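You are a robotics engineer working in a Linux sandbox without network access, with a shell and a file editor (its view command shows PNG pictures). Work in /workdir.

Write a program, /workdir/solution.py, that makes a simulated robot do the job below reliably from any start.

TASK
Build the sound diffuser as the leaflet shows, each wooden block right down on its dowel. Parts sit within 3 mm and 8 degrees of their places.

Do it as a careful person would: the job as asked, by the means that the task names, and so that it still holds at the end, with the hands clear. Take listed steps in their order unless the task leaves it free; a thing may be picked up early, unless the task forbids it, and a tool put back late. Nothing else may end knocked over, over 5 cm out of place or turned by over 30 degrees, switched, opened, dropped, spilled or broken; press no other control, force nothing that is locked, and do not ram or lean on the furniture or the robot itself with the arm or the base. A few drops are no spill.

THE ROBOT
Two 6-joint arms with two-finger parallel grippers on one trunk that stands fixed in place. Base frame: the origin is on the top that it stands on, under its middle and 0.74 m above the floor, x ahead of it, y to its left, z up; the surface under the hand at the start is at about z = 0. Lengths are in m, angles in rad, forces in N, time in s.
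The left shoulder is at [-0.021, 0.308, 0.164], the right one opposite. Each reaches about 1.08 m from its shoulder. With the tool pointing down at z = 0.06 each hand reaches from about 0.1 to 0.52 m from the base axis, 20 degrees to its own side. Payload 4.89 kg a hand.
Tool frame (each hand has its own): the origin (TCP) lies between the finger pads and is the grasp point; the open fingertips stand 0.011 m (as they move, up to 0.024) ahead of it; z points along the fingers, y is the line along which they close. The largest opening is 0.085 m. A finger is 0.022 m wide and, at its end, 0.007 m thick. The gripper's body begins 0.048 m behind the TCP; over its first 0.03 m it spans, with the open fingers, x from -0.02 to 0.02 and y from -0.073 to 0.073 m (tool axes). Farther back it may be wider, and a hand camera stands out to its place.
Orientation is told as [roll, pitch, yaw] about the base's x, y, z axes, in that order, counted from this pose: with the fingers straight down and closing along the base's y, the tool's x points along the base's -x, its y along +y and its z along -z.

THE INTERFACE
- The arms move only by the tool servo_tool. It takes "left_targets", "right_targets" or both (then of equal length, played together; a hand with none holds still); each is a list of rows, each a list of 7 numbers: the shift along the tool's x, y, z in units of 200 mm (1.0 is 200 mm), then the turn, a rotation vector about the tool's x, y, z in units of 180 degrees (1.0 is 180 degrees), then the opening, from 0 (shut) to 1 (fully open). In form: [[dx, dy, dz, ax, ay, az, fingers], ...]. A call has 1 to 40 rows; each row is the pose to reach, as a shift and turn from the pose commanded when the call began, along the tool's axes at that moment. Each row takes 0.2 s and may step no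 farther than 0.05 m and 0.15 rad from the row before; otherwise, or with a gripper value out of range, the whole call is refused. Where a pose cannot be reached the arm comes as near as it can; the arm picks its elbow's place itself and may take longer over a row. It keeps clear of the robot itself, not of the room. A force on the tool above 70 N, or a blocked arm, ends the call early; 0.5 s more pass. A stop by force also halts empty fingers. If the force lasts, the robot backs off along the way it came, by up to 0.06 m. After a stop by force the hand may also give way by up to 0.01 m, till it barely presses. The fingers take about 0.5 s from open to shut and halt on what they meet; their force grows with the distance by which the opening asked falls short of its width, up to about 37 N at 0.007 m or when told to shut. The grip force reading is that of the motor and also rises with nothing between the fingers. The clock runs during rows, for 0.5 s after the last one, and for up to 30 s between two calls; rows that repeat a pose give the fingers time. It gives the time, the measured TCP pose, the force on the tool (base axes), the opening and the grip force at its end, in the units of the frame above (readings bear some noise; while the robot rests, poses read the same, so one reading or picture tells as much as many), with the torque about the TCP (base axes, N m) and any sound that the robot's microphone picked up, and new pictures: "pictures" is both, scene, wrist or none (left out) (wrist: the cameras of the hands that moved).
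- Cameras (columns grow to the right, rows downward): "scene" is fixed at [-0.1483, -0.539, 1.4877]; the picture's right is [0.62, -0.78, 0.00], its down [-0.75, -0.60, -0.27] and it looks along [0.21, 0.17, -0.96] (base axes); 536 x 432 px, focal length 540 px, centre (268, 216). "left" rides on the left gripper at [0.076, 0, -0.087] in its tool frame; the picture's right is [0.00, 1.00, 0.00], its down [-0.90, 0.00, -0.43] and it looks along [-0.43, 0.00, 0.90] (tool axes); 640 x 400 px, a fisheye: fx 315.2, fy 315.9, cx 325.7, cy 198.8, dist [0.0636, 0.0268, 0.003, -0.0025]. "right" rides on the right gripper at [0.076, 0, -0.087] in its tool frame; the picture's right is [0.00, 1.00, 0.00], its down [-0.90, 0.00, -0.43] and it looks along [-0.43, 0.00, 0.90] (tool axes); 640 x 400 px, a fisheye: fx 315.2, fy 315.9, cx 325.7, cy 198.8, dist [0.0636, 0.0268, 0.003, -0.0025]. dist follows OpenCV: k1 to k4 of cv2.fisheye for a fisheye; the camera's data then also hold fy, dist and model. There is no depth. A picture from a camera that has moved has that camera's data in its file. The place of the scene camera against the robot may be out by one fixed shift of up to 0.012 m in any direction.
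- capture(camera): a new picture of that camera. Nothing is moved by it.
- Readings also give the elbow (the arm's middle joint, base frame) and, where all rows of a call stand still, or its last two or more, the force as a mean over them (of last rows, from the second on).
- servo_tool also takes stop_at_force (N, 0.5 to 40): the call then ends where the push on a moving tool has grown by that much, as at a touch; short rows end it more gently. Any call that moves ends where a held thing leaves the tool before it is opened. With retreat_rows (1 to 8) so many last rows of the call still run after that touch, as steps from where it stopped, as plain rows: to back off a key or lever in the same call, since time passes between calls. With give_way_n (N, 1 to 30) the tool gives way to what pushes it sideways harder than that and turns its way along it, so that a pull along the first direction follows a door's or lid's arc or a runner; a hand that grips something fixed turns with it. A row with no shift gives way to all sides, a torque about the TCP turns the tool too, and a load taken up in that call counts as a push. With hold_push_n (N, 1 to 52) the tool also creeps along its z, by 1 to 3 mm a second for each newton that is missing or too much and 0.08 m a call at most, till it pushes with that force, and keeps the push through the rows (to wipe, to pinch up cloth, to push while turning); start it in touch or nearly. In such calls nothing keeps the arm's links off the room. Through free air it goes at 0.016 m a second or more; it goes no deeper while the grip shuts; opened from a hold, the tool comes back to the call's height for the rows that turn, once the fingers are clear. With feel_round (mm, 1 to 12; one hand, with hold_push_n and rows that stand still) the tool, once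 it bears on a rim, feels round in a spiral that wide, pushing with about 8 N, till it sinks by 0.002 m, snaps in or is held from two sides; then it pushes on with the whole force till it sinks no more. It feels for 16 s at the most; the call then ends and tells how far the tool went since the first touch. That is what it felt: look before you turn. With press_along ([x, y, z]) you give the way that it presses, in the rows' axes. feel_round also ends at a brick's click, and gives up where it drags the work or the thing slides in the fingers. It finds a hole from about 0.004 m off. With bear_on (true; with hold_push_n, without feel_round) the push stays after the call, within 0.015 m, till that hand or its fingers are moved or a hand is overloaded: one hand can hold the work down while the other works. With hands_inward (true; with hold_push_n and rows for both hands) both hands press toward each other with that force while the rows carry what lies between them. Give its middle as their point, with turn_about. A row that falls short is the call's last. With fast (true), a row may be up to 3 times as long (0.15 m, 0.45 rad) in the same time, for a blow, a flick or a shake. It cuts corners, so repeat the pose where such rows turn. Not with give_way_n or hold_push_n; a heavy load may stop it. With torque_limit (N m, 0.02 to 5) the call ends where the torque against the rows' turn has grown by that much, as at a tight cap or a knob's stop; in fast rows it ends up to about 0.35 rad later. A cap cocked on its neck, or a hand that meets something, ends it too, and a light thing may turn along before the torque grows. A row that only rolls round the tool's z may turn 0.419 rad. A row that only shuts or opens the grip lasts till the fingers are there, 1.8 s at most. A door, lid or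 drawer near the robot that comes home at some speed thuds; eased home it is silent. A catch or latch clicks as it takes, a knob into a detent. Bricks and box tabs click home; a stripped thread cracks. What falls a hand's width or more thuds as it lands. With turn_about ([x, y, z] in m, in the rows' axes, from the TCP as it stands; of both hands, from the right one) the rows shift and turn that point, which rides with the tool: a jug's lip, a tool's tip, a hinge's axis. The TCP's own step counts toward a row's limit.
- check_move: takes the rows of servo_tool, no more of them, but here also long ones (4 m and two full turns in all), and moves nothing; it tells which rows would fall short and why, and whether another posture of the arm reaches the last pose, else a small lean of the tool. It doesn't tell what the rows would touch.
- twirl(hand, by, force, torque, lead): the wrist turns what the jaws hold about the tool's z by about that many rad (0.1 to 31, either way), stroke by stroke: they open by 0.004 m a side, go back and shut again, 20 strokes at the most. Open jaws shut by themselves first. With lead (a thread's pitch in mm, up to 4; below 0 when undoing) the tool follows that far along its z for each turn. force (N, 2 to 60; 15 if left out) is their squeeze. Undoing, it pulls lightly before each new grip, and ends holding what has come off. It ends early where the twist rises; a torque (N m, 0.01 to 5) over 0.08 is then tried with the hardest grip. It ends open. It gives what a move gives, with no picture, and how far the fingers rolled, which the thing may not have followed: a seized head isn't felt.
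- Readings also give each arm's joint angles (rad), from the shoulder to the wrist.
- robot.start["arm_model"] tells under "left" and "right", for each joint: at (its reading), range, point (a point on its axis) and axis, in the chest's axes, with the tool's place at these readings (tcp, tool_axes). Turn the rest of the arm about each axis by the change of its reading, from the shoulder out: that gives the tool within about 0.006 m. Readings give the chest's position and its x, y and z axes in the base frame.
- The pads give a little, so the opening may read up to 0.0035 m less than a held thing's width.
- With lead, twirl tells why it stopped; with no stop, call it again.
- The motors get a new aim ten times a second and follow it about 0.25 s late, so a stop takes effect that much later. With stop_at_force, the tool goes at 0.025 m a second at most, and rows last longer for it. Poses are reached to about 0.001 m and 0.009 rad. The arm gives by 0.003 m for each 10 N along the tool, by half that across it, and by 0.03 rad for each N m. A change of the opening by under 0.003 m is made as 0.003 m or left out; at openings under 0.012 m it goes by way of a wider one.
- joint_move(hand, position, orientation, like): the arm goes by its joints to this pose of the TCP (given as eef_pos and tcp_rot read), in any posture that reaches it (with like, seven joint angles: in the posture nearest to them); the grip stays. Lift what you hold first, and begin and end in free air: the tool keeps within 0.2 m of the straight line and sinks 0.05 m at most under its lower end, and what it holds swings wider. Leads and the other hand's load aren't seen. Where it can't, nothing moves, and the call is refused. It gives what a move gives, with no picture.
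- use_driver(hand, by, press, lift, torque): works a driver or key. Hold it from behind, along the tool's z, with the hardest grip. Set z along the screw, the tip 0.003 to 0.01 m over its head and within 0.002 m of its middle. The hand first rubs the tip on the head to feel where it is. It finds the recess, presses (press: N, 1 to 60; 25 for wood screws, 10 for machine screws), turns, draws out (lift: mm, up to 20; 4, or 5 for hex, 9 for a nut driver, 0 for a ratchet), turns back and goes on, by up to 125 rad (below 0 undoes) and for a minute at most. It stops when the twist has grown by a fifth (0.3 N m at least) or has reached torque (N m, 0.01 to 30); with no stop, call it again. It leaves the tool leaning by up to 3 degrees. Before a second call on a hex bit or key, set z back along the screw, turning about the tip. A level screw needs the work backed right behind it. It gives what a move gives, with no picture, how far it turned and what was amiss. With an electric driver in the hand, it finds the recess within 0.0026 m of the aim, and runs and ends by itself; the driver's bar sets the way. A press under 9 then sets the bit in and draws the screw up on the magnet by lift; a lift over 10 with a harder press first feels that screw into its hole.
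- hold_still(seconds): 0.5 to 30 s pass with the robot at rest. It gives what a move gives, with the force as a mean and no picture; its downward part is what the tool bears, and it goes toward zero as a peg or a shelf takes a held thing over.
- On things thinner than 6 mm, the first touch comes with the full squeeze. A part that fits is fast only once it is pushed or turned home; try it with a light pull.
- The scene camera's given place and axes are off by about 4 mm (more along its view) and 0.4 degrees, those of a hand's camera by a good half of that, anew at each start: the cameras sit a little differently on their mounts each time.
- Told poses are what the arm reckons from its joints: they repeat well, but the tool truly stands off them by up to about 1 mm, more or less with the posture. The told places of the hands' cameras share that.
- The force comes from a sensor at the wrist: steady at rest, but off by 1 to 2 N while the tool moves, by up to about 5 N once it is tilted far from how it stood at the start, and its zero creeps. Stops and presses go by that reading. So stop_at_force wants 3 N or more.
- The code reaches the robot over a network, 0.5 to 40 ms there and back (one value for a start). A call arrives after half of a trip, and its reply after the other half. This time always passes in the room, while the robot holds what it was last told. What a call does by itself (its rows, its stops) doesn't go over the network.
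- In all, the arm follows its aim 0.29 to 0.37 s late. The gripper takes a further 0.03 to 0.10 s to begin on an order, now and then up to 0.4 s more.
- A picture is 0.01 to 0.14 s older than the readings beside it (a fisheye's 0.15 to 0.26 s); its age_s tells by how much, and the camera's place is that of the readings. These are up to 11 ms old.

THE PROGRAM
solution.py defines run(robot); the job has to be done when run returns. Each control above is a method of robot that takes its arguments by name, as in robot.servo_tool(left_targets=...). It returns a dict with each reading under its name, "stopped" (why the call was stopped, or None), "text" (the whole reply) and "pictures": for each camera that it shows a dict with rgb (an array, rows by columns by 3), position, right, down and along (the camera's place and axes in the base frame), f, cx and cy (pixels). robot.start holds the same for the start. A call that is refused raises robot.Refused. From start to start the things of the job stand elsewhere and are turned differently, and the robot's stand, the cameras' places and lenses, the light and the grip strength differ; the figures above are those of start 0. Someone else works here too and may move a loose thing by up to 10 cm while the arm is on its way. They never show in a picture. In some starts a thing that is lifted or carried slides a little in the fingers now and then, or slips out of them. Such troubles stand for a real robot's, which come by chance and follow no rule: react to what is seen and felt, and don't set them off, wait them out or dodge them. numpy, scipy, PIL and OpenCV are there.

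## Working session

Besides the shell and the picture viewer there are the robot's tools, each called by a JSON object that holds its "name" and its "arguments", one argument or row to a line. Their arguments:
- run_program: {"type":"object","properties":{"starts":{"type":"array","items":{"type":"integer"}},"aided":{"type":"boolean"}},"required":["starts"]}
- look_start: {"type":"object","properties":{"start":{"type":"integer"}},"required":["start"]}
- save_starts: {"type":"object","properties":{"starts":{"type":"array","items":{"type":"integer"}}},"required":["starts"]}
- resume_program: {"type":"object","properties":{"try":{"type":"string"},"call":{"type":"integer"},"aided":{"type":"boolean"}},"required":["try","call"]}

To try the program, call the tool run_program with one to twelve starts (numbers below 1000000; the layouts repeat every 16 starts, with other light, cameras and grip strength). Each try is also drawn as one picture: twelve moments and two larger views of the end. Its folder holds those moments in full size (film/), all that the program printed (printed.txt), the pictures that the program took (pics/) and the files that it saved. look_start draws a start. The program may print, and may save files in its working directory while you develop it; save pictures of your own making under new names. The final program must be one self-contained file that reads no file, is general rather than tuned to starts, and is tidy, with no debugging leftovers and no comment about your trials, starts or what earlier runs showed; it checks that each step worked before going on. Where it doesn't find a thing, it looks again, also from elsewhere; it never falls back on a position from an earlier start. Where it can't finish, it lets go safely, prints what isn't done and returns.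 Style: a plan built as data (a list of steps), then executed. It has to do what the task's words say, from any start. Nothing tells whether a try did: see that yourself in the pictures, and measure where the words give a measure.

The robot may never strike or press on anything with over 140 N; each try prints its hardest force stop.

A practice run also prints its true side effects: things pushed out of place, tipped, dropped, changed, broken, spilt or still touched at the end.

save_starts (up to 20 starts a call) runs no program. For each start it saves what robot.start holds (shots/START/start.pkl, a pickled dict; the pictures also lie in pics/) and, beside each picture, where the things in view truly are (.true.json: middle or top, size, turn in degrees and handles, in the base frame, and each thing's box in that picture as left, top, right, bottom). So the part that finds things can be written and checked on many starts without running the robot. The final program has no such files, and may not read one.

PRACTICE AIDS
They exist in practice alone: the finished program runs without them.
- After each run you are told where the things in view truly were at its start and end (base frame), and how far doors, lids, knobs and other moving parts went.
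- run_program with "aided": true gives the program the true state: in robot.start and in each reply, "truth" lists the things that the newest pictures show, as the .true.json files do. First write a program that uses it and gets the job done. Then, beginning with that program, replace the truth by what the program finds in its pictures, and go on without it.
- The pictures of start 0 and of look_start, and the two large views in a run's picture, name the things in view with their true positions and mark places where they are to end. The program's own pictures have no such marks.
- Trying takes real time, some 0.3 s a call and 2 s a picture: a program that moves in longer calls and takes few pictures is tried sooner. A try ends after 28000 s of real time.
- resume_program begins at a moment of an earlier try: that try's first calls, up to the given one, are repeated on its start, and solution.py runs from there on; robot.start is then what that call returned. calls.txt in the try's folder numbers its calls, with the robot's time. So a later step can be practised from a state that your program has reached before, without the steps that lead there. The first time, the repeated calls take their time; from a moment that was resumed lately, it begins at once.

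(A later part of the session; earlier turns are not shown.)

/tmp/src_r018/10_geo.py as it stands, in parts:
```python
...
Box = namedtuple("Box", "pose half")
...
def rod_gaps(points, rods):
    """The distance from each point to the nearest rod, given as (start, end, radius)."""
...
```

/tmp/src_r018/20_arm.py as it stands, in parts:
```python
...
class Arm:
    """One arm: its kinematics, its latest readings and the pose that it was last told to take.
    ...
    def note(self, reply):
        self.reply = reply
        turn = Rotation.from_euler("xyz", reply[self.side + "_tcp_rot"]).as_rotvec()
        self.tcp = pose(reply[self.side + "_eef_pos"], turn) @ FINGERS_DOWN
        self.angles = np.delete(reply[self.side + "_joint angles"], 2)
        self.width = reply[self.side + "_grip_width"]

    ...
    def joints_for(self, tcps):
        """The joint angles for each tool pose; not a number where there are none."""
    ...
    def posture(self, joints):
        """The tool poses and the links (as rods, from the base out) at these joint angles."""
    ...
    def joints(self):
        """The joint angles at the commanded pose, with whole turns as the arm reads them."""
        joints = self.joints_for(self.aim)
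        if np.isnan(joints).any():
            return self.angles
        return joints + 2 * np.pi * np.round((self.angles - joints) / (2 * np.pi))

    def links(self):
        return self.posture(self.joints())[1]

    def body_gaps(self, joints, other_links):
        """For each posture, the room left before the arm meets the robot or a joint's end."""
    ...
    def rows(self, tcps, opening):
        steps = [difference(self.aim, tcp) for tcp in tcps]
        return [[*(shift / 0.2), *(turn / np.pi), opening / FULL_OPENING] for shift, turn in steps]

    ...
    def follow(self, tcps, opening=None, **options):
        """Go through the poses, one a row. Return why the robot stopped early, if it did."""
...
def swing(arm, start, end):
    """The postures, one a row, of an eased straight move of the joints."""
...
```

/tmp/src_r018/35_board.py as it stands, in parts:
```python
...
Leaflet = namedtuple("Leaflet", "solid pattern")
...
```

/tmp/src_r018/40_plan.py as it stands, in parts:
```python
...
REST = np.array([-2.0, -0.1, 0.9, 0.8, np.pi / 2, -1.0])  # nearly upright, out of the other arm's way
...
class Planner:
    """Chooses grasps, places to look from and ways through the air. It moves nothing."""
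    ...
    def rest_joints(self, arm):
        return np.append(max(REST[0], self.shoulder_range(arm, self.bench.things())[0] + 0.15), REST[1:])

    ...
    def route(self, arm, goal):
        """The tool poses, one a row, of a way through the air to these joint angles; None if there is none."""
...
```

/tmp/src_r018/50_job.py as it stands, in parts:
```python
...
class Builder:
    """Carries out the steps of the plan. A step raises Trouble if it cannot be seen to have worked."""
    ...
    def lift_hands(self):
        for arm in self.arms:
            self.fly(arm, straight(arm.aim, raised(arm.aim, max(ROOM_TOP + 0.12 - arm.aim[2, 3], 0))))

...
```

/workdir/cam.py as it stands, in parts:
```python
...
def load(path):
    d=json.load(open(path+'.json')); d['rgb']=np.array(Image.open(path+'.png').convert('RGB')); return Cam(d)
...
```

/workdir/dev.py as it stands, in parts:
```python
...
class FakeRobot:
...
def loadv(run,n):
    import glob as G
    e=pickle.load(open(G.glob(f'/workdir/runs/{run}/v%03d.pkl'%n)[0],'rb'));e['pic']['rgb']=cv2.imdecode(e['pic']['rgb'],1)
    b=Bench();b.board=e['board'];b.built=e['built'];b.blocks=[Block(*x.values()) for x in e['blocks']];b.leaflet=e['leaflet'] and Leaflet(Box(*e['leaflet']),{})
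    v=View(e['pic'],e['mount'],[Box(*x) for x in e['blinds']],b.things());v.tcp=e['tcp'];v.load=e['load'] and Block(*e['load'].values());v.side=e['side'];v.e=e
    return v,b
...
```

```bash
cd /workdir; cat src/50_job.py; cat src/dbg.py; cat build.sh
```

```text
# ------------------------------------------------------------------ the job

GRIP_OPENING = 0.030
TOUCH = 7.0  # newtons
BENCH_DEPTH = 0.56
PROOF = 0.4  # enough to tell which end has the hole


class Builder:
    """Carries out the steps of the plan. A step raises Trouble if it cannot be seen to have worked."""

    def __init__(self, robot):
        self.arms = [Arm(robot, side) for side in ("right", "left")]
        self.bench = Bench()
        self.planner = Planner(self.arms, self.bench)

    # moving

    def rest(self, arm):
        if not arm.resting:
            self.fly(arm, self.planner.route(arm, self.planner.rest_joints(arm)))
            arm.resting = True

    def travel(self, arm, tcp, opening=None):
        """Go through the air to this pose, once the other arm has made room."""
        self.rest(self.planner.other(arm))
        way = self.planner.route(arm, arm.joints_for(tcp))
        arm.resting = arm.resting and not way
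        self.fly(arm, way, opening)

    def fly(self, arm, way, opening=None):
        if not way:
            raise Trouble(f"the {arm.side} arm has no clear way")
        stop = arm.follow(way, opening)
        if not stop and length(difference(arm.tcp, way[-1])[0]) > 0.004:
            arm.aim = arm.tcp
            stop = arm.follow(straight(arm.aim, way[-1]))
        self.check_grip(arm)
        if stop or length(difference(arm.tcp, way[-1])[0]) > 0.01:
            arm.aim = arm.tcp
            raise Trouble(f"the {arm.side} arm was held up on its way")

    def check_grip(self, arm):
        if arm.load and not arm.holding:
            raise Trouble(f"the {arm.load.wood} block slipped from the fingers")

    def lower(self, arm, tcp, height, on_board):
        """Come down toward the pose, to this height over it, or till the tool touches. Tell whether it touched.

        A height below the pose asks for a touch, and the way is taken more slowly.
        """
        arm.perch = hover(arm, tcp, on_board)
        way = (arm.perch - tcp) / (arm.perch - tcp)[2, 3]
        start, end = tcp + way * (arm.aim[2, 3] - tcp[2, 3]), tcp + way * height
        stop = arm.follow(straight(arm.aim, start) + straight(start, end, 0.003 if height < 0 else 0.04), stop_at_force=TOUCH)
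        self.check_grip(arm)
        return bool(stop)

    def rise(self, arm):
        if arm.perch is not None:
            perch, arm.perch = arm.perch, None
            self.fly(arm, straight(arm.aim, perch))

    # looking

    def look(self, arm):
        """Take a picture; it also tells how a held block sits."""
        picture = arm.picture()
        self.check_grip(arm)
        rods = arm.links()[:-1] + self.planner.other(arm).links() + TRUNK
        blinds = moved(arm.tcp, hand_boxes(arm.width)) + [rod_box(*rod) for rod in rods]
        view = View(picture, arm.mount, blinds, self.bench.things())
        if arm.load:
            self.follow_load(arm, view)
            view.blinds += moved(arm.tcp, [arm.load.solid])
        return view

    def look_at(self, target, distance, earlier=(), arms=None, sight=-UP):
        """A picture of the target from a new side, or None if no hand can get there."""
        arms = arms or [arm for arm in self.arms if arm.load] or self.arms
        for arm, tcp in self.planner.viewpoints(target, distance, earlier, arms, sight)[:6]:
            try:
                self.travel(arm, tcp)
                return self.look(arm)
            except Trouble:
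                if arm.load and not arm.holding:
                    raise
        return None

    def search(self, around, spread, distance, sight=-UP):
        """Yield pictures and their targets round a place, always of the spots that were seen least."""
        spots = level_grid((BENCH_DEPTH / 2, around[1]), 0.9, 0.03, 0.04).reshape(-1, 3)
        spots = spots[(spots[:, 0] > 0) & (spots[:, 0] < BENCH_DEPTH)]
        worth = np.exp(-length(spots[:, :2] - around) / spread)
        nearby = np.exp(-(length(spots[:, None] - spots) / 0.12) ** 2)
        views = []
        for _ in range(14):
            n = np.argmax(nearby @ worth / np.sqrt(nearby.sum(axis=1)))
            worth *= 1 - 0.6 * nearby[n]
            view = self.look_at(spots[n], distance, views, sight=sight)
            if view:
                yield view, spots[n]
                views.append(view)
                worth[view.sees(spots, self.bench.things()) & (length(spots - view.eye) < 1.3 * distance)] *= 0.25

    def take_in(self, view, centre, radius):
        """Bring what is known of the blocks round this place in line with the picture."""
        bench = self.bench
        near = [block for block in bench.blocks if length(block.pose[:2, 3] - centre[:2]) < radius]
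        for block in near:
            seen = judge_block(view, block.wood, block.pose, bench.known(block), 0.005, colour_weight=0.4)
            if not block.doubtful and seen.distance < max(block.distance, 0.3):
                block.doubtful = seen.merit < 0.45
                if not block.doubtful:
                    block.pose, block.distance = seen.pose, seen.distance
            if not block.doubtful and seen.merit > 0.45:
                block.note_ends(view, bench.known(block))
        found = find_standing(view, centre, radius, bench.known(), [block for block in near if block.doubtful])
        bench.extent += [block.pose[:2, 3] for block in found if not block.doubtful and len(bench.extent) <= len(CELLS)]
        bench.add(found, [view])

    def follow_board(self, view):
        """Measure the board anew. Return its pose as this picture has it, or None if it is not where it lay."""
        bench = self.bench
        others = [block.solid for block in bench.blocks]
        fit = fit_board(view, bench.board, bench.built, others, (0.005, 0.005, 0, 0, 0, 0.03), (0, 0, 0.001, 0.004, 0.004, 0))
        if fit.support < 0.55:
            return None
        bench.board = on_table(*fit.pose[:2, 3], yaw_of(fit.pose))
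        return fit.pose

    def follow_load(self, arm, view):
        """Measure how the block sits in the fingers; it may have slid or turned in them."""
        wood, frame, near = arm.load.wood, arm.tcp @ arm.load.pose, (0.002, 0.002, 0.001, 0.003, 0.01, 0.01)
        fit = fit_block(view, wood, frame, [], near)
        for turn in (0, -0.25, 0.25, -0.5, 0.5):
            if fit.support < 0.85:
                guess = arm.tcp @ pose((0, 0, 0.012), (0, turn, 0)) @ pose((0, 0, -0.012)) @ arm.load.pose
                slid = fit_block(view, wood, guess, [], (0.008, 0.001, 0.012, 0, 0.15, 0))
                slid = fit_block(view, wood, slid.pose, [], near)
                if slid.support > 0.65 and slid.support * len(slid.points) > 1.1 * fit.support * len(fit.points):
                    fit = slid
        if fit.support > 0.5:
            arm.load.pose = np.linalg.inv(arm.tcp) @ fit.pose

    # the steps of the survey

    def lift_hands(self):
        for arm in self.arms:
            self.fly(arm, straight(arm.aim, raised(arm.aim, max(ROOM_TOP + 0.12 - arm.aim[2, 3], 0))))

    def find_board(self):
        bench = self.bench
        around = (BENCH_MIDDLE, -0.25) if bench.board is None else bench.board[:2, 3]
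        for view, _ in self.search(around, 0.25, 0.42):
            board = find_board(view, bench.built)
            if board is not None:
                bench.board = board
                bench.extent.append(board[:2, 3])
                return
        raise Trouble("the board was not found")

    def calibrate(self, arm):
        """Learn how the hand's camera sits, from pictures of the board from several sides."""
        bench, views, fits = self.bench, [], []
        for _ in range(9):
            view = self.look_at(raised(bench.board, DOWEL_TOP)[:3, 3], 0.27, views, [arm])
            if not view:
                break
            fit = fit_board(view, bench.board, bench.built, [], (0.015, 0.015, 0.008, 0, 0, 0.04))
            if fit.support < 0.55:
                self.find_board()
                continue
            views, fits = views[-3:] + [view], fits[-3:] + [fit]
            if len(views) == 4:
                board = on_table(*fits[0].pose[:2, 3], yaw_of(fits[0].pose))
                mount, board, _ = calibrate(views, fits, board)
                fits = [fit_board(view, board, bench.built, [], (0.002, 0.002, 0, 0, 0, 0.01)) for view in views]
                mount, board, miss = calibrate(views, fits, board)
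                if miss < 0.4:
                    arm.mount, arm.calibrated, bench.board = mount, True, board
                    break

    def calibrate_cameras(self):
        """The nearer hand's camera is needed; the work can go on without the farther one's."""
        arms = sorted(self.arms, key=lambda arm: length(arm.base - self.bench.board[:3, 3]))
        for arm in arms:
            self.calibrate(arm)
        if not arms[0].calibrated:
            raise Trouble(f"the {arms[0].side} camera could not be calibrated")

    def read_leaflet(self):
        for view, _ in self.search((0.46, self.bench.board[1, 3]), 0.15, 0.33, unit(np.array([0.6, 0, -0.8]))):
            self.bench.leaflet = find_leaflet(view, [])
            if self.bench.leaflet:
                return
        raise Trouble("the leaflet could not be read")

    def find_blocks(self, woods=tuple(HEIGHT)):
        """Look till all blocks of these woods are accounted for: from place to place, and closely at doubtful ones."""
        bench, views = self.bench, []
        lost = [block.pose for block in bench.blocks if block.doubtful]
        looks = self.search(lost[-1][:2, 3], 0.1, 0.33) if lost else self.search(bench.board[:2, 3], 0.5, 0.38)
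        for turn in range(36):
            if not bench.wanted(woods):
                return
            hints = [block for block in bench.blocks if block.doubtful and block.wood in woods and block.merit > 0]
            hint = max(hints, key=lambda block: block.merit) if hints and turn % 3 and (lost or turn > 2) else None
            view, target = (self.look_at(hint.pose[:3, 3], 0.27, views), hint.pose[:3, 3]) if hint else next(looks, (None, None))
            if view:
                views.append(view)
                self.take_in(view, target, 0.33)
                if lost or turn > 12:
                    bench.add(find_fallen(views[-5:], bench.wanted(woods), bench.known()), views[-5:])
            if hint in bench.blocks:
                hint.merit -= 0.5

    def find_hole(self, block):
        """Look at a fallen block's ends. If neither shows, it is stood up on a guess, and looked at then."""
        axis, views = block.pose[:3, 2] * np.copysign(1, block.pose[2, 2]), []
        for outward in (axis, -axis, axis, -axis):
            if block.proof < PROOF and not block.doubtful:
                end = block.pose[:3, 3] + outward * HEIGHT[block.wood] / 2
                view = self.look_at(end, 0.27, views, sight=-unit(1.2 * outward + UP))
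                if view:
                    views.append(view)
                    self.take_in(view, end, 0.13)
        block.proof = max(block.proof, PROOF)

    def inspect(self, cells, view=None):
        """Look till these blocks are seen to sit right on their dowels, and return those that were not.

        Any block that is twice seen askew counts as loose again, if a hand can get at it.
        """
        bench, views, waiting, askew = self.bench, [], set(cells), set()
        for _ in range(4):
            if not waiting:
                break
            view = view or self.look_at((bench.board @ cell_pose(np.mean(list(waiting), axis=0), 0.06))[:3, 3], 0.27, views)
            if view and self.follow_board(view) is None:
                self.find_board()
            elif view:
                for cell, wood in list(bench.built.items()):
                    place = bench.board @ seat(cell, wood)
                    others = [solid for solid in bench.known() if apart(solid.pose, place) > 0.001]
                    frame = seen_on_dowel(view, wood, place, others)
                    if frame is place:
                        waiting.discard(cell)
                    elif frame is not None and cell in askew and self.planner.can_take(wood, frame, top_grasps(wood), others)[0]:
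                        print(f"a {wood} block sits askew and is set anew")
                        bench.blocks.append(Block(bench.built.pop(cell), frame, proof=PROOF))
                        waiting.discard(cell)
                    elif frame is not None:
                        askew.add(cell)
                        waiting.add(cell)
            views, view = views + [view] * bool(view), None
        return waiting

    # the steps of the building

    def set_block(self, count):
        """Go on till so many blocks are on their dowels, wood by wood, making room or trying anew as need be."""
        bench = self.bench
        for _ in range(30):
            if len(bench.built) >= count:
                return
            if bench.unsettled:
                self.inspect(bench.built if apart(bench.blocks[-1].pose, bench.board) < 0.35 else ())
            wood = first(wood for wood in HEIGHT if bench.free_cells(wood))
            self.find_blocks({wood, *(block.wood for block in bench.blocks if block.doubtful)})
            bench.settle()
            for block in bench.sure():
                if not block.standing:
                    self.find_hole(block)
            if all(not block.doubtful for block in bench.blocks):
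                self.make(self.planner.next_move(wood, self.planner.next_cell(wood)))
        raise Trouble("too many attempts")

    def make(self, move):
        if not move:
            raise Trouble("no block can be brought to the next dowel")
        try:
            if not self.planner.other(move.arm).resting:
                self.rest(self.planner.other(move.arm))
            elif move.dragged:
                self.drag(move)
            else:
                self.pick(move)
                self.insert(move) if move.cell else self.put_down(move)
        except Trouble as trouble:
            print(f"{trouble}; trying anew")
            self.free_hand(move)

    def look_over(self):
        self.inspect(self.bench.built)
        self.set_block(len(CELLS))

    def reach_for(self, move):
        """Bring the open fingers round the block, looking at it on the way. Return its frame."""
        arm, block, start, grasp = move.arm, move.block, move.start, move.grasp
        try:
            self.travel(arm, hover(arm, start @ grasp, False), openings(block.wood, grasp))
        except Trouble:
            self.planner.refused.append((arm.side, start @ grasp))
            raise
        for tcp in (start @ grasp, move.end @ grasp):
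            if not arm.reaches(tcp):
                self.planner.refused.append((arm.side, tcp))
                raise Trouble(f"a pose is out of the {arm.side} arm's reach")
        for height in (GRIP_DEPTH + 0.015, 0):
            before = block.pose
            self.take_in(self.look(arm), block.pose[:3, 3], 0.13)
            start = block.pose @ np.linalg.inv(before) @ start
            if any(other.doubtful for other in self.bench.blocks + [block]) or self.planner.best_frame(move, start[None], False) is None:
                raise Trouble(f"the {block.wood} block cannot be taken as planned")
            if self.lower(arm, start @ grasp, height, False):
                self.planner.refused.append((arm.side, start @ grasp))
                block.doubtful = True
                raise Trouble("the fingers met something")
        return start

    def drag(self, move):
        """Pinch the block and draw it along, just off the bench. Where it ends up is looked at afterwards."""
        self.reach_for(move)
        arm, shift, opening = move.arm, pose(move.end[:3, 3] - move.start[:3, 3]), move.arm.opening
        move.block.pose, move.block.doubtful, start = move.end, True, arm.aim
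        arm.grip(GRIP_OPENING)
        arm.follow(straight(raised(start, 0.003), raised(shift @ start, 0.003), 0.005) + [shift @ start], stop_at_force=TOUCH)
        arm.perch = hover(arm, arm.aim, False)
        self.let_go(arm, opening)

    def pick(self, move):
        arm, block, start = move.arm, move.block, self.reach_for(move)
        arm.grip(GRIP_OPENING)
        if not arm.holding:
            block.doubtful = True
            raise Trouble(f"the fingers did not close on the {block.wood} block")
        self.bench.blocks.remove(block)
        arm.load = Block(block.wood, np.linalg.inv(arm.tcp) @ start)
        self.rise(arm)

    def insert(self, move):
        arm, bench, wood, cell = move.arm, self.bench, move.block.wood, move.cell
        for _ in range(3):
            end = self.planner.best_frame(move, quarters(bench.board @ seat(cell, wood)), True)
            if end is None:
                raise Trouble("the dowel is out of reach")
            self.travel(arm, hover(arm, end @ move.grasp, True))
            if self.slide_on(arm, cell, np.linalg.inv(bench.board) @ end):
                bench.built[cell] = wood
                self.let_go(arm, RELEASE_OPENING)
                if cell in self.inspect([cell], self.look(arm)):
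                    bench.lose(bench.built.pop(cell), end)
                return
            self.rise(arm)
            neighbours = bench.neighbours(cell)
            self.inspect(neighbours)
            if neighbours != bench.neighbours(cell):
                break
        raise Trouble(f"the {wood} block does not go onto its dowel")

    def slide_on(self, arm, cell, place):
        """Lower the block to its place on the board, measuring both on the way. Tell whether it got right down."""
        bench = self.bench
        tops = [FLOOR + HEIGHT[bench.built[other]] for other in bench.neighbours(cell)]
        for height in (max(tops, default=DOWEL_TOP) - FLOOR + 0.008, -0.005):
            board = self.follow_board(self.look(arm))
            if board is None:
                self.rise(arm)
                self.find_board()
                return False
            if self.lower(arm, board @ place @ np.linalg.inv(arm.load.pose), height, True) != (height < 0):
                return False
        for _ in range(3):
            if self.clearance(arm) > FLOOR + 0.006:
                arm.feel_round()
                self.check_grip(arm)
            if self.clearance(arm) > FLOOR + 0.006:
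                self.look(arm)
        return self.clearance(arm) < FLOOR + 0.006

    def clearance(self, arm):
        """How high the held block's underside is over the bench."""
        frame = arm.tcp @ arm.load.pose
        return frame[2, 3] - abs(frame[2, :3]) @ arm.load.solid.half

    def put_down(self, move):
        arm, wood = move.arm, move.block.wood
        self.travel(arm, hover(arm, move.end @ move.grasp, False))
        for height in (0.02, -0.012):
            self.take_in(self.look(arm), move.end[:3, 3], 0.13)
            if self.planner.best_frame(move, move.end[None], False) is None \
                    or self.lower(arm, move.end @ np.linalg.inv(arm.load.pose), height, False) and self.clearance(arm) > 0.012:
                raise Trouble("the spot for the block is not free")
        self.bench.blocks.append(Block(wood, move.end, proof=PROOF))
        self.let_go(arm, PICK_OPENING)
        self.take_in(self.look(arm), move.end[:3, 3], 0.13)

    def let_go(self, arm, opening):
        arm.load = None
        arm.grip(opening)
        self.rise(arm)

    def free_hand(self, move):
        """After trouble, bring the hand back up, empty."""
        arm = move.arm
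        for _ in range(4):
            try:
                if arm.load and not arm.holding:
                    self.bench.lose(arm.load.wood, arm.tcp)
                    arm.load = None
                if not arm.load:
                    return self.let_go(arm, max(arm.opening, arm.width + 0.012 * (arm.opening < SIDE)))
                self.rise(arm)
                move = self.planner.put_away(move) or move._replace(end=move.start)
                return self.put_down(move)
            except Trouble as trouble:
                print(f"{trouble}; trying anew")
        raise Trouble("there is no room to put the block down")

    def withdraw(self):
        for arm in self.arms:
            self.rest(arm)


def building_steps(builder):
    """Wood by wood, as the leaflet orders."""
    woods = sorted(builder.bench.leaflet.pattern.values(), key=list(HEIGHT).index)
    steps = [(f"set {wood} block {woods[:n].count(wood)}", builder.set_block, n) for n, wood in enumerate(woods, 1)]
    return steps + [("look the diffuser over", builder.look_over)]


def carry_out(plan):
    """Do the steps in their order. Tell whether all of them worked."""
    for number, (_, action, *arguments) in enumerate(plan):
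        try:
            action(*arguments)
        except Trouble as trouble:
            print(f"Stopped: {trouble}. Not done: " + "; ".join(step[0] for step in plan[number:]) + ".")
            return False
    return True


def run(robot):
    builder = Builder(robot)
    survey = [("lift the hands", builder.lift_hands),
              ("find the board", builder.find_board),
              ("calibrate the hands' cameras", builder.calibrate_cameras),
              ("read the leaflet", builder.read_leaflet),
              ("find the blocks", builder.find_blocks)]
    if carry_out(survey) and carry_out(building_steps(builder)):
        print("The diffuser is built.")
    carry_out([("withdraw the hands", builder.withdraw)])


# ---- debugging layer (not part of the final program)
import pickle, time, traceback, copy
np.set_printoptions(precision=4,suppress=True,linewidth=200)
LOG=open('log.txt','w');VIEWS=[];B=[None]
def L(*a):
    b=B[0];t=max(x.reply.get('clock',0) for x in b.arms) if b else 0
    print('%6.1f'%t,*a,file=LOG,flush=True)
def P(T): return '(%.4f %.4f %.4f y%.1f)'%(*T[:3,3],np.degrees(yaw_of(T)))
def D(a,b):
    s,t=difference(a,b);return '[%.1f %.1f %.1f mm %.0f %.0f %.0f mrad]'%(*(s*1e3),*(t*1e3))
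def wrap(cls,name,before=None,after=None):
    f=getattr(cls,name) if cls else globals()[name]
    def g(*a,**k):
        if before: before(*a,**k)
        try: r=f(*a,**k)
        except Trouble as e: L('  !',name,e);raise
        if after: after(r,*a,**k)
        return r
    setattr(cls,name,g) if cls else globals().__setitem__(name,g)
wrap(Builder,'__init__',after=lambda r,s,robot:B.__setitem__(0,s))
def _look(v,s,arm):
    n=len(VIEWS);VIEWS.append(1);v.n=n
    pic=dict(arm.reply['pictures'][arm.side]);pic['rgb']=cv2.imencode('.png',np.ascontiguousarray(pic['rgb']))[1]
    b=s.bench
    pickle.dump(dict(pic=pic,mount=arm.mount,blinds=[tuple(x) for x in v.blinds[:len(v.blinds)-bool(arm.load)]],tcp=arm.tcp,side=arm.side,width=arm.width,board=b.board,built=dict(b.built),leaflet=b.leaflet and tuple(b.leaflet.solid),
        blocks=[dict(vars(x)) for x in b.blocks],load=arm.load and dict(vars(arm.load)),truth=arm.reply.get('truth')),open('v%03d.pkl'%n,'wb'))
    L('  view',n,arm.side,P(arm.tcp),'cpu %.0f'%time.process_time())
wrap(Builder,'look',after=_look)
def _note(r,s,reply):
    if B[0] and (reply.get('stopped') and 'changed by as much' not in reply['stopped'] or 'sound' in reply.get('text','')): L('   stop',P(s.tcp),reply[s.side+'_contact_force'],s.width,(reply.get('stopped') or '')[:130],[l for l in reply['text'].split('\n') if 'sound' in l])
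wrap(Arm,'note',after=_note)
for n in 'pick drag lift_hands find_board read_leaflet withdraw travel rise put_down free_hand insert'.split(): wrap(Builder,n)
wrap(Builder,'find_board',after=lambda r,s:L('board',P(s.bench.board)))
wrap(Builder,'calibrate',after=lambda r,s,a:L('cal',a.side,D(np.eye(4),a.mount),P(s.bench.board)))
wrap(None,'calibrate',after=lambda r,v,f,g:L('   miss %.2f'%r[2],['%.2f'%x.support for x in f]))
wrap(Builder,'read_leaflet',after=lambda r,s:L('leaflet',P(s.bench.leaflet.solid.pose),' '.join(''.join(s.bench.leaflet.pattern[c,r][0] for c in range(5)) for r in range(4))))
def S(b): return '%s%s%s (%.3f %.3f %.3f z%.2f) m%.2f/d%.2f/p%.1f'%(b.wood[0],'' if b.standing else '~','?'*int(b.doubtful),*b.pose[:3,3],b.pose[2,2],b.merit,b.distance,b.proof)
wrap(Builder,'take_in',after=lambda r,s,v,c,rad:(rad>.2 or any(b.doubtful for b in s.bench.blocks) or sum(abs(s.bench.lacking(w)) for w in HEIGHT)>sum(bool(a.load) for a in s.arms)) and L('   lacking',[s.bench.lacking(w) for w in HEIGHT],'missing',[S(b) for b in s.bench.blocks if b.doubtful]))
wrap(None,'find_standing',after=lambda r,*a,**k:r and L('   new',[S(b) for b in r]))
wrap(None,'find_fallen',after=lambda r,v,w,k:L('   fallen',w,[S(b) for b in r],'cpu %.0f'%time.process_time()))
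wrap(Builder,'find_hole',after=lambda r,s,b:L('   hole',S(b)))
wrap(Bench,'lose',before=lambda s,w,p:L('LOST',w,P(p)))
wrap(Planner,'next_move',after=lambda r,s,w,c:L('  planned',w,c,r and '%.2f'%r.cost,'cpu %.0f'%time.process_time()))
wrap(Builder,'reach_for',before=lambda s,m:L('PICK',m.arm.side,m.block.wood,S(m.block),'lean %.2f'%np.arccos(min(-(m.start@m.grasp)[2,2],1)),'->',m.cell,P(m.end),'z%.0f'%m.end[2,2],'DRAG'*m.dragged))
wrap(None,'fit_block',after=lambda r,v,w,f,*a:any(x.load for x in B[0].arms) and not INSP and L('    fit_block',D(f,r.pose),'%.2f'%r.support,len(r.points)))
wrap(None,'fit_board',after=lambda r,v,f,*a:L('    fit_board',D(f,r.pose),'%.2f'%r.support,len(r.points)))
wrap(Builder,'lower',after=lambda r,s,a,t,h,ob,**k:(setattr(a,'target',t),(h<=0 or r) and L('   lower',r,'h %.4f'%h,'dz %.1f'%(1e3*(a.tcp[2,3]-t[2,3])),D(t,a.tcp),a.reply[a.side+'_contact_force'])))
wrap(Arm,'feel_round',after=lambda r,a:L('   FEEL',a.load.wood,'dz %.1f'%(1e3*(a.tcp[2,3]-a.target[2,3])),D(a.target,a.tcp),a.reply['text'].split('clock')[0][:200].replace('\n',' ')))
def _fl(s,a,v):
    v.before=a.load.pose
wrap(Builder,'follow_load',before=_fl,after=lambda r,s,a,v:length(difference(v.before,a.load.pose)[0])>.003 and L('   SLID',D(v.before,a.load.pose)))
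INSP=[]
wrap(Builder,'inspect',after=lambda r,s,c,*a:L('   seat',list(c) if len(c)<3 else len(c),'waiting',r))
wrap(None,'seen_on_dowel',before=lambda *a:INSP.append(1),after=lambda r,v,w,p,o:(INSP.clear(),r is not None and r is not p and L('   ASKEW',w,P(p),D(p,r))))
wrap(Arm,'reaches',after=lambda r,s,t:r or L('   not reached',P(t),s.robot.check_move(**{s.side+'_targets':s.rows([t],s.opening)})['text'][:400]))
def _world(r,s,*a):
    b=s.bench
    if not a: pickle.dump((b.board,tuple(b.leaflet.solid),b.leaflet.pattern,[(x.wood,x.pose) for x in b.sure()]),open('world.pkl','wb'))
wrap(Builder,'find_blocks',after=_world)
_run=run
def run(robot):
    try: _run(robot)
    except Exception: L(traceback.format_exc());print(traceback.format_exc()[-600:])
    L('END cpu %.0f'%time.process_time())
#!/bin/bash
cd /workdir; cat src/[0-9]*.py "$@" > solution.py; python3 -c "compile(open('solution.py').read(),'s','exec')"
```

```bash
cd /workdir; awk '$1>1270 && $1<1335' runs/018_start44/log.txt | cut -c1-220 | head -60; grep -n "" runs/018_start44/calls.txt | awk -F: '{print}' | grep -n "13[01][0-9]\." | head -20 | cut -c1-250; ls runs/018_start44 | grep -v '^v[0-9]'
```

```text
1274.9   view 127 left (0.3758 -0.1292 0.2510 y-156.0) cpu 120
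1281.6   view 128 left (0.3752 -0.1290 0.1424 y-156.4) cpu 120
1284.5    lower False h 0.0000 dz -0.1 [0.4 0.2 0.1 mm 0 -4 1 mrad] [-0.2, 0.5, -0.4]
1296.4     fit_block [0.9 -0.1 -0.2 mm -0 9 -1 mrad] 0.92 45
1296.4   view 129 left (0.2286 -0.2941 0.2683 y15.1) cpu 121
1296.4     fit_board [0.3 -0.5 -0.3 mm -1 -3 -1 mrad] 0.93 161
1300.5     fit_block [-0.1 0.0 0.3 mm -2 -1 -2 mrad] 0.96 47
1300.5   view 130 left (0.2307 -0.2934 0.2136 y14.6) cpu 121
1300.5     fit_board [-0.2 0.6 -0.1 mm 2 -1 0 mrad] 0.94 142
1308.0    lower True h -0.0050 dz 0.7 [-0.0 0.0 -0.7 mm 4 3 -3 mrad] [0.1, 0.1, 0.2]
1311.6   view 131 left (0.2299 -0.2933 0.2681 y15.1) cpu 121
1311.6     fit_board [0.1 -0.6 0.1 mm -2 -1 -0 mrad] 0.95 204
1311.6    seat [(0, 1)] waiting set()
1311.6   planned walnut (1, 2) 1.82 cpu 122
1317.8   planned walnut (1, 2) 1.82 cpu 123
1322.7   planned walnut (1, 2) 1.82 cpu 123
1327.4   planned walnut (1, 2) 1.82 cpu 124
1332.2   planned walnut (1, 2) 1.82 cpu 124
481:481:481 1300.5 s servo_tool
482:482:482 1308.0 s servo_tool
483:483:483 1309.1 s servo_tool
484:484:484 1310.5 s servo_tool
485:485:485 1311.6 s servo_tool
486:486:486 1314.5 s servo_tool
487:487:487 1315.3 s servo_tool
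488:488:488 1316.2 s servo_tool
489:489:489 1317.0 s servo_tool
490:490:490 1317.8 s servo_tool
491:491:491 1319.2 s servo_tool
calls.txt
film
film.png
log.txt
pics
printed.txt
solution.py
world.pkl
```

```bash
cd /workdir; cat dev.py; cat sim.py; cat t40.py; sed -n 484,500p runs/018_start44/calls.txt; tail -5 runs/018_start44/printed.txt
```

```text
import glob,pickle,sys,time
for f in sorted(glob.glob('/workdir/src/[0-9]*.py')): exec(compile(open(f).read(),f,'exec'))
from PIL import Image, ImageDraw
np.set_printoptions(precision=4,suppress=True,linewidth=170)
def logs():
    out={}
    for f in sorted(glob.glob('/workdir/runs/007_start*/log.pkl')):
        out[int(f.split('start')[1].split('/')[0])]=pickle.load(open(f,'rb'))
    return dict(sorted(out.items()))
class FakeRobot:
    def __init__(s,n): s.start=pickle.load(open(f'/workdir/shots/{n}/start.pkl','rb'))
ARMS={k:Arm(FakeRobot(0),k) for k in('left','right')}
def mkview(e,mount=np.eye(4),things=[]):
    a=ARMS[e['side']];o=ARMS['left' if e['side']=='right' else 'right']
    rods=a.posture(a.joints_for(e['tcp']))[1][:-1]+o.posture(np.array([-2.2,0,1.4,1.4,np.pi/2,-1.0]))[1]+TRUNK
    return View(e['pic'],mount,moved(e['tcp'],hand_boxes(e['width']))+[rod_box(*r) for r in rods],things)
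def truth(log):
    T={}
    for e in log:
        for t in e['truth']: T[t['name'],tuple(t['centre'])]=t
    b=[t for t in T.values() if t['name']=='dowel board'][0]
    board=on_table(*b['centre'][:2],np.radians(b['yaw']))@pose((0,0.008,0))
    return board,[(t['name'].split()[0],on_table(*t['centre'][:2],np.radians(t['yaw']),HEIGHT[t['name'].split()[0]]/2)) for t in T.values() if t is not b]
def draw(view,items,scale=2,crop=None):
    im=Image.fromarray(view.rgb.astype('uint8')).resize((640*scale,400*scale),Image.BICUBIC);d=ImageDraw.Draw(im)
    for pts,col in items:
        uv=pts if pts.shape[-1]==2 else view.project(pts)
        for u,v in ((uv.reshape(-1,2)+0.5)*scale-0.5): d.ellipse((u-0.8,v-0.8,u+0.8,v+0.8),fill=col)
    return im.crop([c*scale for c in crop]) if crop else im
def sheet(ims,cols,out='/workdir/v/a.png'):
    w=max(i.width for i in ims);h=max(i.height for i in ims)
    W=Image.new('RGB',(w*cols,h*((len(ims)+cols-1)//cols)))
    for k,i in enumerate(ims): W.paste(i,((k%cols)*w,(k//cols)*h))
    W.save(out)
def loadv(run,n):
    import glob as G
    e=pickle.load(open(G.glob(f'/workdir/runs/{run}/v%03d.pkl'%n)[0],'rb'));e['pic']['rgb']=cv2.imdecode(e['pic']['rgb'],1)
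    b=Bench();b.board=e['board'];b.built=e['built'];b.blocks=[Block(*x.values()) for x in e['blocks']];b.leaflet=e['leaflet'] and Leaflet(Box(*e['leaflet']),{})
    v=View(e['pic'],e['mount'],[Box(*x) for x in e['blinds']],b.things());v.tcp=e['tcp'];v.load=e['load'] and Block(*e['load'].values());v.side=e['side'];v.e=e
    return v,b
import re
def cases(run):
    out=[];wood=None
    for l in open(f'runs/{run}/log.txt'):
        if 'DROPPED' in l: wood=l.split()[2];xy=np.array(re.findall(r'-?\d+\.\d+',l[l.index('('):]),float)[:2]
        if 'VIEWS' in l: out.append((wood,xy,eval(l[l.index('['):])))
    return out
def prep(s,ns):
    vs=[loadv('014_start'+s,n) for n in ns];b=vs[0][1];vs=[v for v,_ in vs]
    for v in vs:
        f=fit_board(v,b.board,b.built,[x.solid for x in b.blocks],(0.008,0.008,0,0,0,0.05))
        if f.support>.55: b.board=f.pose
        for x in b.sure():
            seen=judge_block(v,x.wood,x.pose,b.fixed()+[o.solid for o in b.sure() if o is not x],.005,.4)
            if seen.distance<.33:
                x.doubtful=seen.merit<.45
                if not x.doubtful: x.pose=seen.pose
    return vs,b
exec(open('dev.py').read())
STATE=[]
W=pickle.load(open('worlds.pkl','rb'))
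def simulate(board,leaf,pattern,blocks,built={},only_fallen=False,extent=None):
    arms=[Arm(FakeRobot(0),k) for k in('right','left')]
    def put(a,T,q=None):
        q=a.joints_for(T);a.aim=T;a.angles=q+2*np.pi*np.round((a.angles-q)/(2*np.pi))
    def run_way(a,way):
        for T in way: put(a,T)
        return len(way)
    bench=Bench();bench.board=board;bench.leaflet=Leaflet(Box(*leaf),pattern);bench.blocks=[Block(w,p) for w,p in blocks]
    bench.extent=[p[:2,3] for w,p in (extent or blocks)]
    P=Planner(arms,bench);STATE[:]=[P,bench,arms]
    for a in arms: a.angles=REST.copy();put(a,a.posture(REST)[0]);a.resting=True
    arms[0].calibrated=arms[1].calibrated=True;bench.built=dict(built)
    out=[];rows=0;t=time.time()
    for wood in HEIGHT:
        while bench.free_cells(wood):
            cell=P.next_cell(wood)
            for _ in range(16):
                if only_fallen and all(b.standing for b in bench.blocks): out.append('t %.0f'%(time.time()-t));return True,out
                m=P.next_move(wood,cell)
                if m and not P.other(m.arm).resting:
                    o=P.other(m.arm);way=P.route(o,P.rest_joints(o))
                    if not way: out.append('NOREST');return False,out
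                    rows+=run_way(o,way);o.resting=True
                    if abs(o.angles[0]-REST[0])>.01: out.append('[rest %.1f]'%o.angles[0])
                    m=P.next_move(wood,cell)
                if not m: out.append("FAIL %s %s"%(wood,cell));STATE[:]=[P,bench,arms];return False,out
                a=m.arm;g=m.grasp;a.load=None;a.opening=openings(m.block.wood,g);a.resting=False;a.calibrated=True
                way=P.route(a,a.joints_for(hover(a,m.start@g,False)))
                if not way: out.append('NOROUTE1 %s'%wood);P.refused.append((a.side,m.start@g));continue
                if m.dragged: rows+=run_way(a,way);m.block.pose=m.end;out.append('DRAG%s%.0f'%(m.block.wood[0],1e2*apart(m.start,m.end)));put(a,hover(a,m.end@g,False));continue
                rows+=run_way(a,way);bench.blocks.remove(m.block);a.load=Block(m.block.wood,np.linalg.inv(g))
                way=P.route(a,a.joints_for(hover(a,m.end@g,m.cell is not None)))
                if not way: out.append('NOROUTE2 %s'%wood);bench.blocks.append(m.block);P.refused.append((a.side,m.start@g));continue
                rows+=run_way(a,way)
                tilt=np.arcsin((m.end@g)[2,0]);a.load=None
                out.append('%s%s%s%s'%(m.block.wood[0],'L' if a.side=='left' else '','%+.0f'%(tilt*10) if abs(tilt)>.01 else '','' if m.cell else '>'+'^~ '[round(m.end[2,2])+1].strip()))
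                if m.cell: bench.built[cell]=wood;break
                bench.blocks.append(Block(m.block.wood,m.end))
            else: out.append('LOOP');return False,out
    out.append('rows %d t %.0f'%(rows,time.time()-t));return True,out
def random_world(seed):
    r=np.random.default_rng(seed);board,leaf,pattern,blocks=W[list(W)[seed%len(W)]]
    while True:
        dy=r.uniform(-.52,0)-board[1,3];S=pose((0,dy,0))
        B=S@board@pose((*r.uniform(-.02,.02,2),0),(0,0,r.choice([0,0,0,r.uniform(-3.14,3.14)])))
        bases=[rod_box(np.array([.06,y,0]),np.array([.06,y,.1]),.07) for y in(-.42,.42)]
        lf=Box(S@leaf[0],leaf[1])
        pts=lambda p,h:point_gaps(np.array([[.06,-.42,.01],[.06,.42,.01],[0,0,.01]]),[Box(p,h)]).min()
        if min(pts(b.pose,b.half) for b in moved(B,board_solids({})))>.095 and box_gaps(*stacked(moved(B,board_solids({}))),[lf]).min()>.01: break
    out=[]
    for w,p in blocks:
        for k in range(500):
            q=on_table(*((S@p)[:2,3]+r.normal(size=2)*(.015+k*.001)),r.uniform(-3,3),HEIGHT[w]/2)
            if .03<q[0,3]<.5 and pts(q,block_half(w))>(.098 if w!='walnut' else .21) and box_gaps(q[None],block_half(w)[None],moved(B,board_solids({}))+[lf]+[Box(b,block_half(v)) for v,b in out])[0]>.012: break
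        out.append((w,q))
    return B,tuple(lf),pattern,out
if __name__=='__main__':
    if sys.argv[1]=='w':
        for s in map(int,sys.argv[2:]):
            w=W[s]
            ok,out=simulate(*w);print(s,' '.join(out),flush=True)
    else:
        for s in range(int(sys.argv[1]),int(sys.argv[2])):
            w=random_world(s);ok,out=simulate(*w)
            print(s,w[0][:2,3].round(2),'ok %d'%sum('>' in o for o in out) if ok and not any('NO' in o for o in out) else ' '.join(out),flush=True)
exec(open('dev.py').read())
a=Arm(FakeRobot(3),'right');print(a.base)
def pairs(a,tcp):
    j=a.joints_for(tcp[None]);tcps,rods=a.posture(j)
    hand = [((0, -0.045, -0.043), (0, 0.045, -0.043), 0.02), ((0.03, 0, -0.1), (0.075, 0, -0.09), 0.022),((0, -0.027, 0.015), (0, 0.027, 0.015), 0.011)]
    hand = [((tcps @ (*p, 1))[:, :3], (tcps @ (*q, 1))[:, :3], r) for p, q, r in hand]
    names='base sh upper elbow fore w1 w2 w3 knuck cam tips'.split();R=rods+hand;out=[]
    for i in range(4,11):
        pts=np.linspace(R[i][0],R[i][1],9,axis=1)
        for k in range(3):
            if i>4 or k<2: out.append((rod_gaps(pts,[R[k]]).min()-R[i][2],names[i]+'-'+names[k]))
    return j[0],['%s %.3f'%(n,g) for g,n in sorted(out)[:4]],length(rods[-1][0][0,:2]-a.base[:2])
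if __name__=='__main__':
  B=on_table(.110,-.532,np.radians(-22.1),.015)
  for q,F in enumerate(quarters(B)):
    for t in (-1.3,-1,-.8,-.6,.6,.8,1,1.15,1.3):
        T=F@grasp_at(.015-GRIP_DEPTH+PAD*np.cos(t)+.011*abs(np.sin(t)),t);j,p,r=pairs(a,T)
        if np.isfinite(j).all() and r>.15: print(q,t,'%.0f'%np.degrees(yaw_of(T)),T[:3,3],j.round(2),p,'%.2f'%r)
484 1310.5 s servo_tool
485 1311.6 s servo_tool
486 1314.5 s servo_tool
487 1315.3 s servo_tool
488 1316.2 s servo_tool
489 1317.0 s servo_tool
490 1317.8 s servo_tool
491 1319.2 s servo_tool
492 1320.1 s servo_tool
493 1321.0 s servo_tool
494 1321.8 s servo_tool
495 1322.7 s servo_tool
496 1324.0 s servo_tool
497 1324.9 s servo_tool
498 1325.7 s servo_tool
499 1326.6 s servo_tool
500 1327.4 s servo_tool
the left arm was held up on its way; trying anew
the left arm was held up on its way; trying anew
the left arm was held up on its way; trying anew
Stopped: too many attempts. Not done: set walnut block 4; set walnut block 5; look the diffuser over.
Stopped: the left arm was held up on its way. Not done: withdraw the hands.
```

View /workdir/runs/018_start44/film.png

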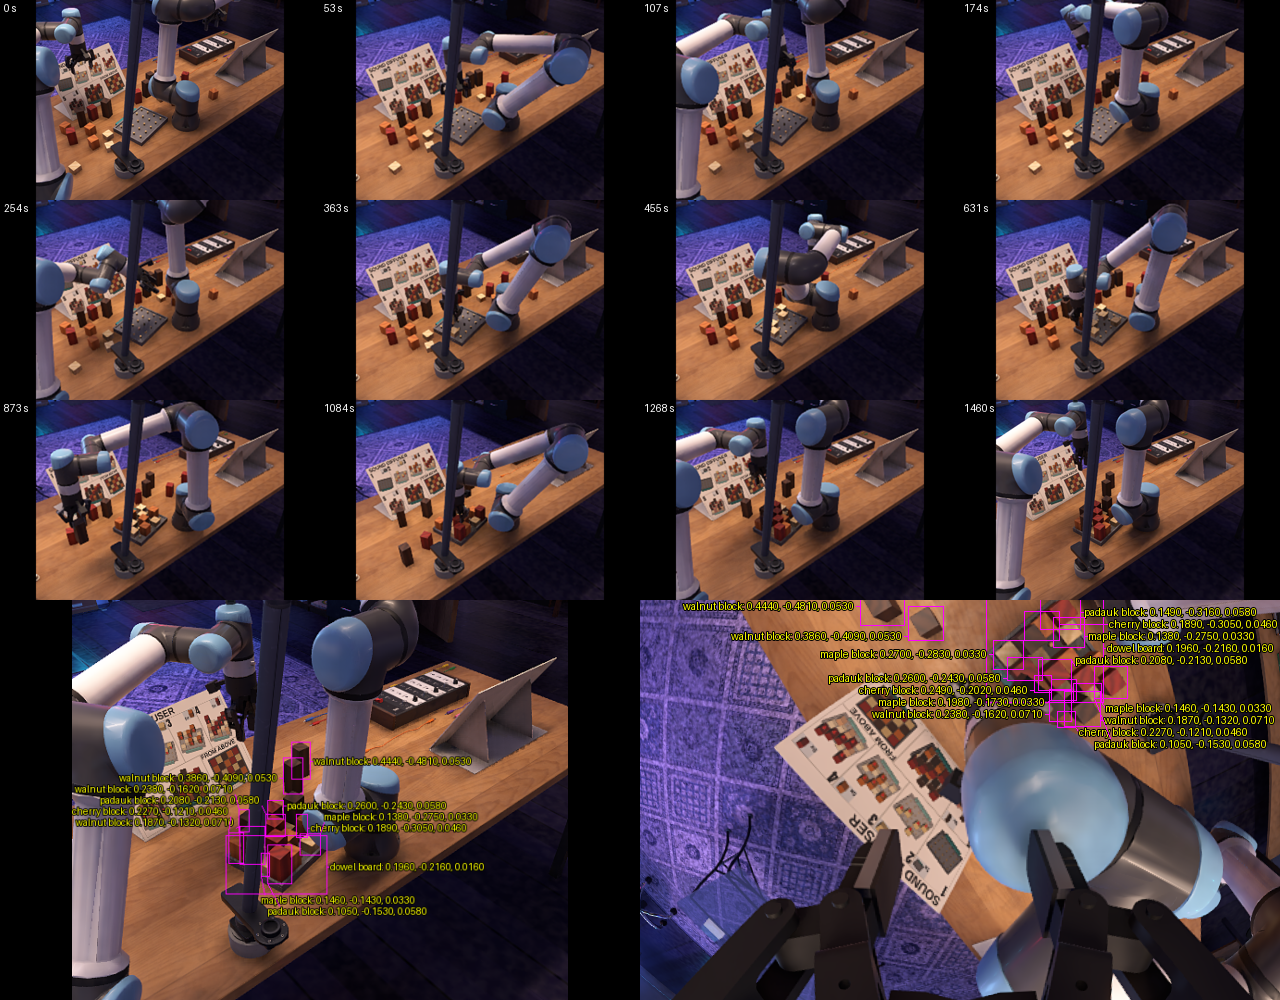

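```bash
cd /workdir; cat > t43.py <<'E'
exec(open('dev.py').read())
v,b=loadv('018_start44',131)
w=pickle.load(open('runs/018_start44/world.pkl','rb'));b.leaflet=Leaflet(Box(*w[1]),w[2]);b.extent=[p[:2,3] for _,p in w[3]]
R,Lf=arms=[Arm(FakeRobot(12),k) for k in('right','left')]
P=Planner(arms,b)
q=P.rest_joints(R);print(q);R.angles=q;R.aim=R.posture(q)[0];R.resting=True;print(R.aim[:3,3])
Lf.aim=v.tcp;Lf.angles=Lf.joints_for(v.tcp);print(Lf.angles)
way=P.route(Lf,P.rest_joints(Lf))
hand=[((0, -0.045, -0.043), (0, 0.045, -0.043), 0.02), ((0.03, 0, -0.1), (0.075, 0, -0.09), 0.022),*[((0, y, -0.02), (0, y, 0.018), 0.021) for y in (-0.033, 0.033)]]
H=[((R.aim@(*a,1))[:3],(R.aim@(*c,1))[:3],r) for a,c,r in hand]
for T in way[:20]:
    j=Lf.joints_for(T[None]);rods=Lf.posture(j)[1]
    print(T[:3,3],j[0].round(2),'%.3f'%Lf.body_gaps(j,R.links())[0],'hand %.3f'%min(rod_gaps(np.linspace(s,e,9,axis=1),H).min()-r for s,e,r in rods))
E
python3 t43.py
```

```text
[ 0.1001 -0.1     0.9     0.8     1.5708 -1.    ]
[ 0.3838 -0.2528  0.6178]
[ 1.1498  0.5703  1.0287  1.5954  1.5602 -1.7283]
[ 0.2478 -0.2868  0.272 ] [ 1.12  0.56  1.03  1.59  1.56 -1.72] 0.062 hand 0.071
[ 0.2656 -0.2798  0.2759] [ 1.1   0.56  1.03  1.58  1.56 -1.72] 0.078 hand 0.053
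[ 0.2836 -0.2722  0.2799] [ 1.07  0.55  1.03  1.58  1.56 -1.71] 0.065 hand 0.034
[ 0.3018 -0.2638  0.284 ] [ 1.04  0.55  1.02  1.57  1.56 -1.7 ] 0.052 hand 0.017
[ 0.3204 -0.2545  0.2883] [ 1.01  0.54  1.02  1.56  1.56 -1.7 ] 0.041 hand -0.000
[ 0.3396 -0.2443  0.2927] [ 0.98  0.53  1.02  1.55  1.56 -1.69] 0.031 hand -0.014
[ 0.3593 -0.2329  0.2974] [ 0.95  0.53  1.02  1.54  1.56 -1.68] 0.023 hand -0.020
[ 0.3796 -0.2202  0.3023] [ 0.92  0.52  1.02  1.54  1.56 -1.67] 0.019 hand -0.012
[ 0.4006 -0.206   0.3075] [ 0.88  0.51  1.02  1.53  1.56 -1.67] 0.019 hand 0.005
[ 0.4222 -0.1901  0.313 ] [ 0.84  0.5   1.02  1.52  1.56 -1.66] 0.025 hand 0.022
[ 0.4443 -0.1724  0.3188] [ 0.8   0.5   1.01  1.51  1.56 -1.65] 0.035 hand 0.043
[ 0.4668 -0.1528  0.3249] [ 0.76  0.49  1.01  1.5   1.56 -1.64] 0.051 hand 0.069
[ 0.4895 -0.1309  0.3314] [ 0.71  0.48  1.01  1.48  1.56 -1.63] 0.071 hand 0.098
[ 0.5123 -0.1068  0.3382] [ 0.66  0.47  1.01  1.47  1.56 -1.62] 0.095 hand 0.130
[ 0.5348 -0.0803  0.3453] [ 0.61  0.46  1.01  1.46  1.56 -1.6 ] 0.123 hand 0.165
[ 0.5569 -0.0514  0.3527] [ 0.56  0.44  1.    1.45  1.56 -1.59] 0.154 hand 0.201
[ 0.5781 -0.0199  0.3605] [ 0.5   0.43  1.    1.43  1.56 -1.58] 0.180 hand 0.238
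[0.5981 0.0141 0.3686] [ 0.44  0.42  1.    1.42  1.56 -1.56] 0.183 hand 0.273
[0.6166 0.0504 0.3769] [ 0.38  0.41  1.    1.4   1.56 -1.55] 0.184 hand 0.307
[0.6331 0.0891 0.3855] [ 0.32  0.39  0.99  1.39  1.56 -1.54] 0.185 hand 0.342
```

```bash
cd /workdir; cat > src/e9.py <<'E'

def run(robot):
    np.set_printoptions(precision=4,suppress=True)
    b=Builder(robot);R,Lf=b.arms;b.lift_hands()
    def go(a,q):
        way=list(a.posture(swing(a,a.joints(),np.array(q)))[0]);r=a.follow(way);print(a.side,r,a.tcp[:3,3],way[-1][:3,3],a.reply['text'].split('clock')[0][:600]);return way
    go(Lf,REST);go(R,[0.1001,-0.1,0.9,0.8,1.5708,-1.]);go(Lf,[1.15,0.2,1.0,1.2,1.56,-1.7283]) if 0 else None
    go(Lf,[0.5,0.65,0.95,1.6,1.56,-1.7283]);go(Lf,[1.15,0.65,0.95,1.6,1.56,-1.7283]);go(Lf,[1.1498,0.5703,1.0287,1.5954,1.5602,-1.7283])
    way=list(Lf.posture(swing(Lf,Lf.joints(),REST))[0])
    rep=robot.servo_tool(left_targets=Lf.rows(way[:25],.085));Lf.note(rep);print(rep['stopped'],rep['text'][:900]);print(Lf.tcp[:3,3])
    rep=robot.servo_tool(left_targets=[[0,0,0,0,0,0,1]]*3);Lf.note(rep);print(rep['stopped'],rep['text'][:300]);print(Lf.tcp[:3,3])
E
./build.sh src/e9.py
```

```text
(no output)
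```

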